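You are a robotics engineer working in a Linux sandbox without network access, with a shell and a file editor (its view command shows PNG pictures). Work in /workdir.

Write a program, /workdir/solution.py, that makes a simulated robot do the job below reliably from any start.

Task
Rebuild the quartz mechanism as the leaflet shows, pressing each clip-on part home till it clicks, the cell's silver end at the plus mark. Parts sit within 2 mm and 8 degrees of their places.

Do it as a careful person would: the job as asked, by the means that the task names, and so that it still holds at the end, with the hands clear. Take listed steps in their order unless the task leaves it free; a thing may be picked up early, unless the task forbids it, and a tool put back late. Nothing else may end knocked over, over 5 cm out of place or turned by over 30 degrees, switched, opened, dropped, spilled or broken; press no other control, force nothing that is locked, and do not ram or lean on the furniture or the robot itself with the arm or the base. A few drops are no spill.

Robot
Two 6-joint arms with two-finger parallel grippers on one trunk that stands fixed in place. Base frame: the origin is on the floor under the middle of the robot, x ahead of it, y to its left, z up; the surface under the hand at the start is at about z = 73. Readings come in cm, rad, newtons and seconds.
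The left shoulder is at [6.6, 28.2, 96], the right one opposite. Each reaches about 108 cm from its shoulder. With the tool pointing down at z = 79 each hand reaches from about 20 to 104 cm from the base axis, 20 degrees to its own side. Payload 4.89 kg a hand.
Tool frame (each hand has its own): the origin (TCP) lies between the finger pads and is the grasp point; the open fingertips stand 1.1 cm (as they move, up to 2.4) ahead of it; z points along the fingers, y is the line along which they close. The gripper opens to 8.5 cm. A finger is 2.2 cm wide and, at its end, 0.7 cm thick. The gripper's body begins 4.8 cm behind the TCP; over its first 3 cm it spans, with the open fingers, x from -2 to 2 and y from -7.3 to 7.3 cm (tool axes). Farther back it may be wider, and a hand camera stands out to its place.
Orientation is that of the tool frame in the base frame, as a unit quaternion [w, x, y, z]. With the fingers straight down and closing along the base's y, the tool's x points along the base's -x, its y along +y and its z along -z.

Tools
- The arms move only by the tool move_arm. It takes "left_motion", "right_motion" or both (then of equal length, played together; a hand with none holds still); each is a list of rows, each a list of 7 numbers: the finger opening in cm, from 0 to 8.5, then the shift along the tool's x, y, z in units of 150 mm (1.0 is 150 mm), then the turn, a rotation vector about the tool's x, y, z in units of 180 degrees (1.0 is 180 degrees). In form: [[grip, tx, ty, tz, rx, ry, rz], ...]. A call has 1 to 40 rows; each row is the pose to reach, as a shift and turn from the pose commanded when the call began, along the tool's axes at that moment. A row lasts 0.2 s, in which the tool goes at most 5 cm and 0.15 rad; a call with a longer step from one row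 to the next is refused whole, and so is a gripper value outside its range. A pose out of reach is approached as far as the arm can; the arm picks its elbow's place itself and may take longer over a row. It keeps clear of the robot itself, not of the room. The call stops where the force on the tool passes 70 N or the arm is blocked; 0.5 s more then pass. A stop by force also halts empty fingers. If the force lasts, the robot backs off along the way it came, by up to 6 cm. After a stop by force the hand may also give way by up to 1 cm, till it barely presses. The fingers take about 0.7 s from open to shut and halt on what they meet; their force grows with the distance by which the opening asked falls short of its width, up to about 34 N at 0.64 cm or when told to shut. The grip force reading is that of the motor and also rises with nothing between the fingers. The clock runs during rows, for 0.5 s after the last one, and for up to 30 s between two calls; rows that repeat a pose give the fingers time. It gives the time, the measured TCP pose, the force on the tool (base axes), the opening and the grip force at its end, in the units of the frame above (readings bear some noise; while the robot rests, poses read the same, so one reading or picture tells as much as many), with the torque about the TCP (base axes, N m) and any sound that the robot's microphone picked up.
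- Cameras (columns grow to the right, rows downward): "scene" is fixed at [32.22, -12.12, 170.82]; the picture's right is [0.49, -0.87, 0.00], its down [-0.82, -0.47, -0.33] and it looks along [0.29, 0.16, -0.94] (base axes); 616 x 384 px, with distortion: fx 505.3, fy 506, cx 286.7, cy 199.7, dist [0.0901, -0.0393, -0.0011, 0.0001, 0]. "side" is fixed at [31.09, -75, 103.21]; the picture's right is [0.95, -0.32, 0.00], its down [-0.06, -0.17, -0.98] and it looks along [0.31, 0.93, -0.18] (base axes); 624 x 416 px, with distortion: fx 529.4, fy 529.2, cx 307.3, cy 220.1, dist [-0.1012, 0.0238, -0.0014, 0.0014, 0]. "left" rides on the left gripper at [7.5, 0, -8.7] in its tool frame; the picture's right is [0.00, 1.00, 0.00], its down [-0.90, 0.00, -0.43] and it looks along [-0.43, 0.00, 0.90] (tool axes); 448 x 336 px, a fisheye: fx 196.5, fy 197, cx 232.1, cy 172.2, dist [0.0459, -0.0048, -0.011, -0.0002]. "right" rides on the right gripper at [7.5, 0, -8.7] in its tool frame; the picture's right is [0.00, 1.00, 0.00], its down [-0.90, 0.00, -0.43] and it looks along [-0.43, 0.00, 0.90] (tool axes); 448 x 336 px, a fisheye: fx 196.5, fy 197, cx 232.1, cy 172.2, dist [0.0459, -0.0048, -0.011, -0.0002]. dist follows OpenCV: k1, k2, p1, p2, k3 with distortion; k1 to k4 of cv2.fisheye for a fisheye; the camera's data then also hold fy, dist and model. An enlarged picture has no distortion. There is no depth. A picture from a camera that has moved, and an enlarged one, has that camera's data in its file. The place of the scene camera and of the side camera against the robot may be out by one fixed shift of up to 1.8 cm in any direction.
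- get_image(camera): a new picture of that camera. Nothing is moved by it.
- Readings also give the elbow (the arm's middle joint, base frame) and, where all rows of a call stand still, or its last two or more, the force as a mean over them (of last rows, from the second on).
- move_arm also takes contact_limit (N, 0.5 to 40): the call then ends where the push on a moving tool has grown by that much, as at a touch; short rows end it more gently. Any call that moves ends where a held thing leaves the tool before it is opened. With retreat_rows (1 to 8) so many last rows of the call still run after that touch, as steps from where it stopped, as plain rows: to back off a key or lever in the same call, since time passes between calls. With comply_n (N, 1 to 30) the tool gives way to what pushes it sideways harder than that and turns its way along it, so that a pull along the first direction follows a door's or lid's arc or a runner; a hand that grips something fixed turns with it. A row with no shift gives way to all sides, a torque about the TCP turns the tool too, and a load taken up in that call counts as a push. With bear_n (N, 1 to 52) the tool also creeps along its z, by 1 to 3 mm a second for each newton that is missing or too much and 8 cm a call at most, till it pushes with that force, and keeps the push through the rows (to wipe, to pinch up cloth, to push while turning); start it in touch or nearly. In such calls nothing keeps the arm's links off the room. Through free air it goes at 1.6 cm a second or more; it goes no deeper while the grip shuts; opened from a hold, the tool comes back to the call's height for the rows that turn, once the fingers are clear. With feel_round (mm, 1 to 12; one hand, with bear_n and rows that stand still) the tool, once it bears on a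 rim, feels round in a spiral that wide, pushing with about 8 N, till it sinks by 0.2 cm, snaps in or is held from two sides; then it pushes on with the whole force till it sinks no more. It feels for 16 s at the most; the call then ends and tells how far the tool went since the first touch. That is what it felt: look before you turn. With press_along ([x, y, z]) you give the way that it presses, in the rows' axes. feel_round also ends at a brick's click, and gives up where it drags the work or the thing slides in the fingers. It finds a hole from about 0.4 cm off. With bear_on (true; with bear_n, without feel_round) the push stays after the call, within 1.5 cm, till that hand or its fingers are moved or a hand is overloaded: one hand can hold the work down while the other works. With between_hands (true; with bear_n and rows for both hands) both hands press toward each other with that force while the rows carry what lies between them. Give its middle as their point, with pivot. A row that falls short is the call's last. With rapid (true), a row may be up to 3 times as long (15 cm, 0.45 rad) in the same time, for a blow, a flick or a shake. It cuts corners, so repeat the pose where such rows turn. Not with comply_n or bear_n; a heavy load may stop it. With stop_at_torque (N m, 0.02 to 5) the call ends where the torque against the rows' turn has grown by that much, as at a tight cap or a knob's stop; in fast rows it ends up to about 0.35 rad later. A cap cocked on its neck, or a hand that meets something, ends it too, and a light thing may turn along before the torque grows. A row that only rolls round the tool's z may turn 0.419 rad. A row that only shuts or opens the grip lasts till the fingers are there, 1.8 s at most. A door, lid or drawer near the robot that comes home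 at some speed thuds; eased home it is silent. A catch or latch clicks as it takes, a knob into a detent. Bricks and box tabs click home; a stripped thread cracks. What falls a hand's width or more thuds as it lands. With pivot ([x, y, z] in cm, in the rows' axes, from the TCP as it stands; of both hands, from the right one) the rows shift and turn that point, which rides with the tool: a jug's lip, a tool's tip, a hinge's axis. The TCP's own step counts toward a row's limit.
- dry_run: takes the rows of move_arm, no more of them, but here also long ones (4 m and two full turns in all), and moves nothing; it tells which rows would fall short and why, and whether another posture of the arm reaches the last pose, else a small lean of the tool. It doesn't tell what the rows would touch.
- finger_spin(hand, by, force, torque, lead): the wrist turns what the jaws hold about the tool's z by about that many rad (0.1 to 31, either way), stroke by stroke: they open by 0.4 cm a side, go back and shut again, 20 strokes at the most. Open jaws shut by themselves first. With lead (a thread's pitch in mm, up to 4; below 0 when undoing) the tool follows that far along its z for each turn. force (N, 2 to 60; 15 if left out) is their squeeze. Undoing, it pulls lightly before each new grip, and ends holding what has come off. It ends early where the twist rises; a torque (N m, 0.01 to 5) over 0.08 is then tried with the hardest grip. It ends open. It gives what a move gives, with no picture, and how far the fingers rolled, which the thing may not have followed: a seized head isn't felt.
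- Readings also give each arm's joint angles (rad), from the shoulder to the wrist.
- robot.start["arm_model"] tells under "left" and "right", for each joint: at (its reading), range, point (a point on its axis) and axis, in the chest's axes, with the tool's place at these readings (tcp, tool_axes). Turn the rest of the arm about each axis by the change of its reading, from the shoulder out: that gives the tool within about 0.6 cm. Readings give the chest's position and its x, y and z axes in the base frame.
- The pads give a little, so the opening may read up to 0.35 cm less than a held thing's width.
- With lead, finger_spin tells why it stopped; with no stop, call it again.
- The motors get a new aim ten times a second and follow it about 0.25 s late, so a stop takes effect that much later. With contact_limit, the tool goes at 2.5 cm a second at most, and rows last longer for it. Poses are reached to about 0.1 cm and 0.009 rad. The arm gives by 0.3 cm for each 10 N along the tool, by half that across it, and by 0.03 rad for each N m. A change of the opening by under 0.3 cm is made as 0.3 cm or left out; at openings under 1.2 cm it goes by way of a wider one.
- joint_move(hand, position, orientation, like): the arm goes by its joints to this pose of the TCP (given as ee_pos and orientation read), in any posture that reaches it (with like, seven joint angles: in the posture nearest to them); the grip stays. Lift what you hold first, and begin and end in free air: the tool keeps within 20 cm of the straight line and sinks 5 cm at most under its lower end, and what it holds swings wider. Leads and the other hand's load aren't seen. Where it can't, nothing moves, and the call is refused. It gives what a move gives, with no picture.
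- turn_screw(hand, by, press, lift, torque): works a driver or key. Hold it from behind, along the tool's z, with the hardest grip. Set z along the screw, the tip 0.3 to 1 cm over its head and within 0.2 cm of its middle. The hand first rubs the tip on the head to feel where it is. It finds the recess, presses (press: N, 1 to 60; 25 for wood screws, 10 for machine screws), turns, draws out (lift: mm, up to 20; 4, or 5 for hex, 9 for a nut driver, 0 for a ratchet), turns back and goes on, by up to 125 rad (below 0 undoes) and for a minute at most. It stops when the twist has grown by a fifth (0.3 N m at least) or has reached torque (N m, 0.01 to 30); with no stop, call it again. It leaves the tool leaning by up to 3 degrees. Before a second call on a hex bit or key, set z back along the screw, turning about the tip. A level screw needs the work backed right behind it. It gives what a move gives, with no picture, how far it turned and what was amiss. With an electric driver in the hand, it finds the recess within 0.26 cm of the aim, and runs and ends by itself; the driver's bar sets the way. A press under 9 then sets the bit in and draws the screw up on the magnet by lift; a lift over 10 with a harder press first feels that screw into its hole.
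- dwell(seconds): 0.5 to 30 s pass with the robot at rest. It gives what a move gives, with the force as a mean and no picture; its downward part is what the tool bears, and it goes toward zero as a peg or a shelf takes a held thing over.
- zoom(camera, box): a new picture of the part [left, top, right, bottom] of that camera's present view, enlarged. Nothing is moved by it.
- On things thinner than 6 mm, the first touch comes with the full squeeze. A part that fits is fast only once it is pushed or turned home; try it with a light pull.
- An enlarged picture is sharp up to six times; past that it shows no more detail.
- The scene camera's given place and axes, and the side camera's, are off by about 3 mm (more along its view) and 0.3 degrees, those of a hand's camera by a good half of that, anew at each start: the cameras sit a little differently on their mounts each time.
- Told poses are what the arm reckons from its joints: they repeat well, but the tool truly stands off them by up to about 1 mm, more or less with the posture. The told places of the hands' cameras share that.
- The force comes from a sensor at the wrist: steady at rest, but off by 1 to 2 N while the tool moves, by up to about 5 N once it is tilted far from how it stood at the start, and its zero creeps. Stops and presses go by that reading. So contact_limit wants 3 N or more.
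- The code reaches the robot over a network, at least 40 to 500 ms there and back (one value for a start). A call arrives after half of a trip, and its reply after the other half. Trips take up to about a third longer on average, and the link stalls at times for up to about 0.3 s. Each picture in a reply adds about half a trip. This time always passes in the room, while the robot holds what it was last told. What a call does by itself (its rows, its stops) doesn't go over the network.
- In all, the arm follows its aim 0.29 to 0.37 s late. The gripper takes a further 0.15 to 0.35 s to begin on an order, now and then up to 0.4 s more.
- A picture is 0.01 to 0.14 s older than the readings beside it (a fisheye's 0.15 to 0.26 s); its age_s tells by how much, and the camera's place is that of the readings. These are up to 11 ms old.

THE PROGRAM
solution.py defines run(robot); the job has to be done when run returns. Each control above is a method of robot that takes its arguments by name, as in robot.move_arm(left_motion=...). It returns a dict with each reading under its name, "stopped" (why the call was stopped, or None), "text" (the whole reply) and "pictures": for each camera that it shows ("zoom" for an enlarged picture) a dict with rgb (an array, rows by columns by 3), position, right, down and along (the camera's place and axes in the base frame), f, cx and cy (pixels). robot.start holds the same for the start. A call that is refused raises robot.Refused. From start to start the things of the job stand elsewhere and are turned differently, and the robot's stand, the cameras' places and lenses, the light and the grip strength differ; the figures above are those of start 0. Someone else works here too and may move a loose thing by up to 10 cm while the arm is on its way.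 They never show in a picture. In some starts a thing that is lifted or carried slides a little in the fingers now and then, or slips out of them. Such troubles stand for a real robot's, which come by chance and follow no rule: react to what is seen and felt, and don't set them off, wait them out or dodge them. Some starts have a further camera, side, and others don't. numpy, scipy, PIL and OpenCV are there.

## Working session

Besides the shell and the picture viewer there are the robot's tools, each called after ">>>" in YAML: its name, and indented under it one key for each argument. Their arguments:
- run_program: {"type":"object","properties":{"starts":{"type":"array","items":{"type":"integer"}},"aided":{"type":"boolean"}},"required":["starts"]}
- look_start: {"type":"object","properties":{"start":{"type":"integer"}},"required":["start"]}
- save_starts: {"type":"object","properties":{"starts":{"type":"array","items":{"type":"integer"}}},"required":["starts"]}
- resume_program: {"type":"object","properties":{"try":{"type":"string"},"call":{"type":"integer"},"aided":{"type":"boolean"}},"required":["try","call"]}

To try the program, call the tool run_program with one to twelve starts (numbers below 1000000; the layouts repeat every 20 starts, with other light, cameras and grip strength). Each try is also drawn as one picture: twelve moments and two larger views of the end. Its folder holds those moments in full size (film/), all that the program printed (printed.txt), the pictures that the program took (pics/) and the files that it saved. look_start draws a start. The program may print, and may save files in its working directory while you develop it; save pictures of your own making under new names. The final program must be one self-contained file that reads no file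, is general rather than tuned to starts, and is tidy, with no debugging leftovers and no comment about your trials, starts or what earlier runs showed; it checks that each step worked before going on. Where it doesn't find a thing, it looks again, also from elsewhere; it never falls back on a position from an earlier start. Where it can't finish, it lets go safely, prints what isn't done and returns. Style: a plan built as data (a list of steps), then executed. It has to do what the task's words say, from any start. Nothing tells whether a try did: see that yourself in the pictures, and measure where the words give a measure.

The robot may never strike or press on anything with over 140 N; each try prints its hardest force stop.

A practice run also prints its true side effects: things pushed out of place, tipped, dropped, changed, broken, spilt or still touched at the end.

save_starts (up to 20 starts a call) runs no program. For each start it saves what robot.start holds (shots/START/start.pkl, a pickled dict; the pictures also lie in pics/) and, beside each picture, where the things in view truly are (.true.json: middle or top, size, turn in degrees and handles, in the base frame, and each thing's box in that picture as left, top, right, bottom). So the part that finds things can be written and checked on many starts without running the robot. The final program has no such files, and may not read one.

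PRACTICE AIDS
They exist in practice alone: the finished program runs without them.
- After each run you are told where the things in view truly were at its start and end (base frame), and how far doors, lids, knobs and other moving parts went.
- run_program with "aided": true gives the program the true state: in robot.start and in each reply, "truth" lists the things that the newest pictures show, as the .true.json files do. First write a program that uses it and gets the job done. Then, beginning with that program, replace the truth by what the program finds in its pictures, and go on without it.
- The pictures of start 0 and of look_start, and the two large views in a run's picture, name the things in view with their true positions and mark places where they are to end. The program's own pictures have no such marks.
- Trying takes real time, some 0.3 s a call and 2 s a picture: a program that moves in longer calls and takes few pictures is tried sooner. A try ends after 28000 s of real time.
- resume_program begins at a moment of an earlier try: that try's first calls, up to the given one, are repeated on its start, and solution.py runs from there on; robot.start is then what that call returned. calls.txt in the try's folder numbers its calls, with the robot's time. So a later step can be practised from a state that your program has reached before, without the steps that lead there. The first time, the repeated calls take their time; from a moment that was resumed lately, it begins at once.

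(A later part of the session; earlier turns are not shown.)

```bash
cd /workdir; cat dev/e2.py dev/e3.py; grep -v '^   fit' runs/036_start1/log.txt | cut -c1-170 | tail -75
```

```text
# drop thin parts on bare wood and try to pinch them (aided)
def truth_of(hand,name,p):
    hand.look(p,6)
    return next((t for t in hand.robot.truth if t['name']==name),None)
def run(robot):
    robot=Traced(robot); shop=Workshop(robot); shop.check_cameras(None); shop.survey(); shop.locate_housing(None)
    sc=shop.scene
    for name,(gx,gy,head,width) in {'stator plate':(0,1.0,90,.96),'hanger plate':(0,0.5,90,3.0),'bridge plate':(0.6,-1.2,90,7.6),'circuit card':(0,0,0,1.85),'gold contact':(0,0,0,1.2)}.items():
        try:
            shop.held=None; shop.take(name); h=shop.hand
            obs=sc.obstacles(name)
            spot=max(product(range(42,56),range(-28,10)),key=lambda p:min(norm(obs[:,:2]-p,axis=1).min(),8)-0.01*norm(np.array(p)-h.at[:2,3]))
            T=pose(*spot,TRAVEL)@pose(*-h.aim[:3,3])@h.aim
            shop.travel(h,T); h.fingers(min(h.gap+1.0,8.5)); shop.held=None
            h.go(pose(*spot,TABLE+8,np.pi),grip=8.5,rest=4)
            t=truth_of(h,name,(*spot,TABLE)); print('DROPPED',name,spot,t)
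            c=np.array(t['centre']); yaw=np.radians(t['yaw'])
            P=pose(c[0],c[1],TABLE,yaw)
            if name in ('stator plate','hanger plate','bridge plate'):
                pts=cloud(SHAPES[name],np.eye(4)); mid=(pts.min(0)+pts.max(0))/2; P=P@pose(-mid[0],-mid[1])
            sc.where[name]=P
            for pitch,push in ((0,1.0),(0,4),(25,2),(-20,2)):
                G=min((P@hand_at(tips(gx,gy,0,head+k,pitch),width+.6) for k in (0,180)),key=lambda G:abs(h.twist_of(G)))
                h.go(above(G,TABLE+8),grip=min(width+.7,8.5)); h.settle(pose(z=1.2)@G)
                h.lower(pose(z=-0.6)@G,3.0); z0=h.at[2,3]-G[2,3]
                h.send([pose(z=-push/25)@h.aim]*3); F=h.force[2]
                h.fingers(0); g1=h.gap; F1=h.force[2]
                h.rise(2.5); t=truth_of(h,name,c)
                print('  PINCH',pitch,push,'touch at',round(z0,2),'F',round(F,1),round(F1,1),'gap',g1,h.gap,t and (t['centre'],t['yaw'],t['tilt']))
                if t['centre'][2]>TABLE+1.5:
                    h.lower(pose(z=-2.45)@h.aim); h.let_go()
                else: h.fingers(1)
                h.rise(3); h.go(h.aim,grip=8.5,rest=3); t=truth_of(h,name,c)
                c2=np.array(t['centre']); P=pose(c2[0],c2[1],0,np.radians(t['yaw'])-yaw)@pose(-c[0],-c[1])@P; c,yaw=c2,np.radians(t['yaw'])
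        except Exception as e: print('ERR',name,repr(e)); shop.recover(name)
    _save()
def truth_of(hand,name,p):
    hand.look(p,6)
    return next((t for t in hand.robot.truth if t['name']==name),None)
def run(robot):
    robot=Traced(robot); shop=Workshop(robot); shop.check_cameras(None); shop.survey(); shop.locate_housing(None)
    sc=shop.scene
    for name,(gx,gy,head,width) in {'stator plate':(0,1.0,90,.96),'hanger plate':(0,0.5,90,3.0)}.items():
        shop.held=None; shop.take(name); h=shop.hand
        obs=sc.obstacles(name)
        spot=max(product(range(42,56),range(-20,10)),key=lambda p:min(norm(obs[:,:2]-p,axis=1).min(),8)-0.01*norm(np.array(p)-h.at[:2,3]))
        T=pose(*spot,TABLE+4.3)@pose(*-h.aim[:3,3])@h.aim
        shop.travel(h,T); h.fingers(min(h.gap+.6,8.5)); shop.held=None
        h.go(pose(*spot,TABLE+8,np.pi),grip=8.5,rest=4)
        pts=cloud(SHAPES[name],np.eye(4)); mid=(pts.min(0)+pts.max(0))/2
        for pitch,push,shut in ((0,8,0),(0,18,0),(0,3,1),(0,10,1),(-25,4,0),(-25,12,0),(-45,4,0),(-45,12,0),(-45,4,1),(-60,4,0)):
          try:
            t=truth_of(h,name,(*spot,TABLE)); c=np.array(t['centre']); spot=c[:2]
            P=pose(c[0],c[1],TABLE,np.radians(t['yaw']))@pose(-mid[0],-mid[1]); sc.where[name]=P
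            hd=min((head,head+180),key=lambda k:abs(h.twist_of(P@tips(0,0,0,k))))
            p=np.radians(pitch)
            G=P@hand_at(tips(gx,gy,0,hd,pitch)@pose(1.1*(pitch<0)),width+.5)
            h.go(above(G,TABLE+8),grip=width+.6); h.settle(pose(z=1.0)@G)
            h.lower(pose(z=-0.6)@G,3.0); z0=h.at[2,3]-G[2,3]
            h.send([pose(z=-push/25)@h.aim]*3); F=h.force[2]
            h.fingers(0 if not shut else width-.12); g1=h.gap; F1=h.force[2]
            h.send([pose(z=k*.3)@h.aim for k in range(1,11)]); t=truth_of(h,name,c)
            print(name[:6],'pitch',pitch,'push',push,'partial',shut,'touch at',round(z0,2),'F',round(F,1),round(F1,1),'gap',g1,h.gap,t and (t['centre'],t['yaw'],t['tilt']))
            if t['centre'][2]>TABLE+1.0:
                h.lower(pose(z=-(t['centre'][2]-TABLE-.3))@h.aim); h.let_go()
            h.go(pose(z=3)@h.aim,grip=max(h.grip,1)); h.go(pose(*spot,TABLE+8,np.pi),grip=8.5,rest=3)
          except Trouble as e:
            print('ERR',name,repr(e)); h.send([pose(z=k)@h.aim for k in range(1,5)]); h.go(pose(*spot,TABLE+8,np.pi),grip=8.5,rest=3)
    _save()
 c190 t313 r n10 g2.88  -> [41.76, 5.71, 78.18] gap 2.91 F [-0.4, -0.2, -0.1] 
!!!! hanger pitch 0 push 3 partial 1 touch at -0.03 F 2.6 6.0 gap 2.91 2.91 ([42.2, 5.8, 73.1], -81.0, 0)
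 c192 t314 r n1 g2.88  -> [41.73, 5.71, 81.15] gap 2.91 F [-0.2, 0.1, -0.2] 
 c193 t316 r n5 g8.50  -> [42.19, 5.71, 81.01] gap 8.52 F [0.01, -0.13, -0.16] 
 c195 t318 r n2 g3.60  -> [41.7, 5.67, 81.0] gap 3.6 F [-0.5, 0.2, -0.6] 
 c196 t320 r n4 g3.60  -> [41.71, 5.67, 76.35] gap 3.6 F [-0.46, -0.49, -0.18] 
 c197 t322 r n4 g3.60 con3.0 -> [41.73, 5.7, 75.33] gap 3.6 F [-0.5, -0.4, 1.0] stopped in row 4 (right hand): the force on the tool changed by as much as was asked
 c198 t323 r n3 g3.60  -> [41.72, 5.71, 75.32] gap 3.63 F [-2.57, -1.56, 9.16] 
 c199 t325 r n2 g2.88  -> [41.75, 5.75, 75.47] gap 2.73 F [-2.61, -1.78, 12.92] 
 c200 t326 r n10 g2.88  -> [41.63, 5.7, 76.22] gap 2.97 F [-0.7, -0.1, -0.3] stopped in row 5 (right hand): the held thing left the tool
!!!! hanger pitch 0 push 10 partial 1 touch at -0.03 F 9.3 13.1 gap 2.73 2.97 ([42.2, 5.8, 73.1], -81.0, 0)
 c202 t327 r n1 g2.88  -> [41.64, 5.7, 79.23] gap 2.97 F [-0.3, -0.7, -0.7] 
 c203 t329 r n5 g8.50  -> [42.17, 5.77, 81.04] gap 8.52 F [-0.34, -0.89, -0.12] 
 c205 t332 r n5 g3.60  -> [41.73, 5.75, 80.99] gap 3.63 F [-0.5, -0.2, -0.5] 
 c206 t333 r n3 g3.60  -> [41.73, 5.75, 76.58] gap 3.63 F [-0.33, 0.29, -0.12] 
 c207 t335 r n4 g3.60 con3.0 -> [41.75, 5.74, 75.57] gap 3.63 F [-1.4, -1.0, 1.0] stopped in row 4 (right hand): the force on the tool changed by as much as was asked
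 c208 t336 r n3 g3.60  -> [41.74, 5.75, 75.56] gap 3.63 F [-2.48, -1.26, 4.87] 
 c209 t338 r n2 g0.00  -> [41.78, 5.73, 75.64] gap 2.97 F [-1.27, -0.6, 5.76] 
 c210 t341 r n10 g0.00  -> [41.78, 5.71, 78.42] gap 2.97 F [-1.0, -0.3, -0.6] 
!!!! hanger pitch -25 push 4 partial 0 touch at -0.03 F 5.0 5.9 gap 2.97 2.97 ([42.2, 5.7, 75.9], -81.0, 0)
 c212 t343 r n6 g0.00 con4.0 -> [41.78, 5.69, 75.8] gap 2.97 F [-0.3, 0.0, 0.3] 
 c213 t345 r n2 g3.37  -> [41.74, 5.72, 75.8] gap 3.39 F [-0.87, -0.22, 0.09] 
 c214 t346 r n1 g3.37  -> [41.71, 5.71, 78.76] gap 3.39 F [-0.8, -0.1, -0.3] 
 c215 t348 r n8 g8.50  -> [42.16, 5.77, 81.0] gap 8.52 F [0.32, -0.24, 0.0] 
 c217 t350 r n5 g3.60  -> [41.66, 5.74, 81.04] gap 3.63 F [-0.4, -0.3, -0.6] 
 c218 t352 r n3 g3.60  -> [41.63, 5.71, 76.57] gap 3.63 F [0.04, -0.07, -0.66] 
 c219 t353 r n4 g3.60 con3.0 -> [41.64, 5.71, 75.57] gap 3.69 F [-1.0, -0.5, 1.3] stopped in row 4 (right hand): the force on the tool changed by as much as was asked
 c220 t355 r n3 g3.60  -> [41.64, 5.72, 75.56] gap 3.69 F [-3.63, -2.09, 13.17] 
 c221 t357 r n2 g0.00  -> [41.72, 5.76, 75.62] gap 2.97 F [-1.71, -0.88, 13.93] 
 c222 t360 r n10 g0.00  -> [41.59, 5.71, 78.13] gap 2.97 F [-1.1, -0.7, -1.0] 
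!!!! hanger pitch -25 push 12 partial 0 touch at -0.03 F 13.8 14.6 gap 2.97 2.97 ([42.0, 5.8, 75.6], -81.0, 0)
 c224 t362 r n6 g0.00 con4.0 -> [41.58, 5.74, 75.79] gap 2.97 F [-0.8, 0.0, -0.2] 
 c225 t363 r n2 g3.37  -> [41.58, 5.74, 75.79] gap 3.39 F [-1.02, -0.24, -0.2] 
 c226 t364 r n1 g3.37  -> [41.58, 5.72, 78.83] gap 3.39 F [-0.5, -0.4, -1.2] 
 c227 t367 r n8 g8.50  -> [42.08, 5.8, 81.01] gap 8.52 F [-0.64, -0.35, -0.35] 
 c229 t369 r n7 g3.60  -> [42.38, 5.83, 81.04] gap 3.63 F [-1.1, 0.3, -1.0] 
 c230 t371 r n4 g3.60  -> [42.37, 5.82, 76.45] gap 3.63 F [-0.67, 0.07, -0.62] 
 c231 t372 r n4 g3.60 con3.0 -> [42.39, 5.86, 75.43] gap 3.63 F [-1.1, 0.4, 0.8] stopped in row 4 (right hand): the force on the tool changed by as much as was asked
 c232 t374 r n3 g3.60  -> [42.39, 5.86, 75.43] gap 3.69 F [-1.47, 0.39, 3.09] 
 c233 t376 r n2 g0.00  -> [42.48, 5.9, 75.49] gap 3.0 F [-0.94, -0.05, 6.5] 
 c234 t378 r n10 g0.00  -> [42.37, 5.93, 78.27] gap 3.0 F [-1.0, -0.3, -0.6] 
!!!! hanger pitch -45 push 4 partial 0 touch at -0.01 F 3.7 7.1 gap 3.0 3.0 ([41.9, 5.8, 75.9], -81.0, 0)
 c236 t381 r n6 g0.00 con4.0 -> [42.37, 5.93, 75.62] gap 3.0 F [-1.1, 0.2, -0.3] 
 c237 t382 r n2 g3.40  -> [42.37, 5.93, 75.62] gap 3.45 F [-1.08, 0.28, -0.13] 
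 c238 t383 r n1 g3.40  -> [42.37, 5.89, 78.61] gap 3.45 F [-0.8, -0.4, 0.2] 
 c239 t386 r n10 g8.50  -> [42.01, 5.83, 81.04] gap 8.49 F [0.14, -0.47, -0.49] 
 c241 t388 r n7 g3.60  -> [42.26, 5.96, 81.03] gap 3.63 F [-1.1, 0.0, -1.6] 
 c242 t390 r n4 g3.60  -> [42.22, 5.87, 76.44] gap 3.63 F [-0.25, 0.12, -0.39] 
 c243 t392 r n4 g3.60 con3.0 -> [42.25, 5.89, 75.42] gap 3.63 F [-1.6, 0.3, 0.7] stopped in row 4 (right hand): the force on the tool changed by as much as was asked
 c244 t393 r n3 g3.60  -> [42.26, 5.9, 75.41] gap 3.63 F [-3.55, -1.07, 14.24] 
 c245 t395 r n2 g0.00  -> [42.36, 5.94, 75.48] gap 3.0 F [-3.63, -1.7, 15.51] 
 c246 t398 r n10 g0.00  -> [42.32, 5.9, 77.94] gap 3.0 F [-1.2, -0.4, -0.9] 
!!!! hanger pitch -45 push 12 partial 0 touch at -0.02 F 14.6 15.9 gap 3.0 3.0 ([41.9, 5.8, 75.5], -81.0, 0)
 c248 t400 r n5 g0.00 con4.0 -> [42.31, 5.91, 75.73] gap 3.0 F [-0.4, -0.4, -0.3] 
 c249 t402 r n2 g3.40  -> [42.31, 5.9, 75.73] gap 3.45 F [-0.4, -0.53, -0.41] 
 c250 t402 r n1 g3.40  -> [42.27, 5.9, 78.74] gap 3.45 F [-0.8, 0.3, 0.3] 
 c251 t405 r n10 g8.50  -> [41.96, 5.76, 81.04] gap 8.52 F [-0.04, -0.54, -0.24] 
 c253 t408 r n7 g3.60  -> [42.33, 5.88, 80.99] gap 3.57 F [-1.5, -0.5, -0.1] 
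 c254 t409 r n4 g3.60  -> [42.29, 5.91, 76.43] gap 3.57 F [-0.42, -0.11, -0.28] 
 c255 t411 r n4 g3.60 con3.0 -> [42.32, 5.9, 75.42] gap 3.57 F [-0.6, -0.6, 1.7] stopped in row 4 (right hand): the force on the tool changed by as much as was asked
 c256 t412 r n3 g3.60  -> [42.32, 5.9, 75.42] gap 3.57 F [-1.08, -0.88, 3.84] 
 c257 t415 r n2 g2.88  -> [42.4, 5.89, 75.45] gap 3.0 F [-0.5, -0.26, 6.2] 
 c258 t416 r n10 g2.88  -> [42.22, 5.84, 76.38] gap 2.88 F [-1.2, -0.2, -1.0] stopped in row 4 (right hand): the held thing left the tool
!!!! hanger pitch -45 push 4 partial 1 touch at -0.02 F 4.1 6.5 gap 3.0 2.88 ([41.8, 5.8, 73.1], -81.0, 0)
 c260 t418 r n1 g2.88  -> [42.21, 5.82, 79.39] gap 2.88 F [-1.0, 0.4, -0.9] 
 c261 t420 r n10 g8.50  -> [41.84, 5.78, 81.08] gap 8.52 F [-0.41, 0.17, -0.38] 
 c263 t423 r n9 g3.60  -> [42.77, 5.97, 80.97] gap 3.6 F [-1.8, 0.6, 0.2] 
 c264 t425 r n4 g3.60  -> [42.83, 5.95, 76.1] gap 3.6 F [-0.94, 0.95, -0.18] 
 c265 t426 r n4 g3.60 con3.0 -> [42.83, 5.97, 75.28] gap 3.6 F [-1.7, 0.8, 0.7] stopped in row 4 (right hand): the force on the tool changed by as much as was asked
 c266 t428 r n3 g3.60  -> [42.82, 5.98, 75.25] gap 3.6 F [-2.01, -0.02, 2.22] 
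 c267 t430 r n2 g0.00  -> [42.88, 6.04, 75.31] gap 0.0 F [-1.52, 1.6, 4.82] 
 c268 t431 r n10 g0.00  -> [42.81, 5.93, 76.16] gap 0.0 F [-0.8, 0.4, -0.2] stopped in row 4 (right hand): the held thing left the tool
!!!! hanger pitch -60 push 4 partial 0 touch at 0.15 F 2.4 5.0 gap 0.0 0.0 ([41.8, 5.1, 73.1], -83.0, 0)
 c270 t432 r n1 g1.00  -> [42.81, 5.93, 79.16] gap 0.99 F [-1.1, 0.6, 0.0] 
 c271 t436 r n12 g8.50  -> [41.79, 5.8, 80.98] gap 8.52 F [-0.26, -0.38, 0.1] 
```

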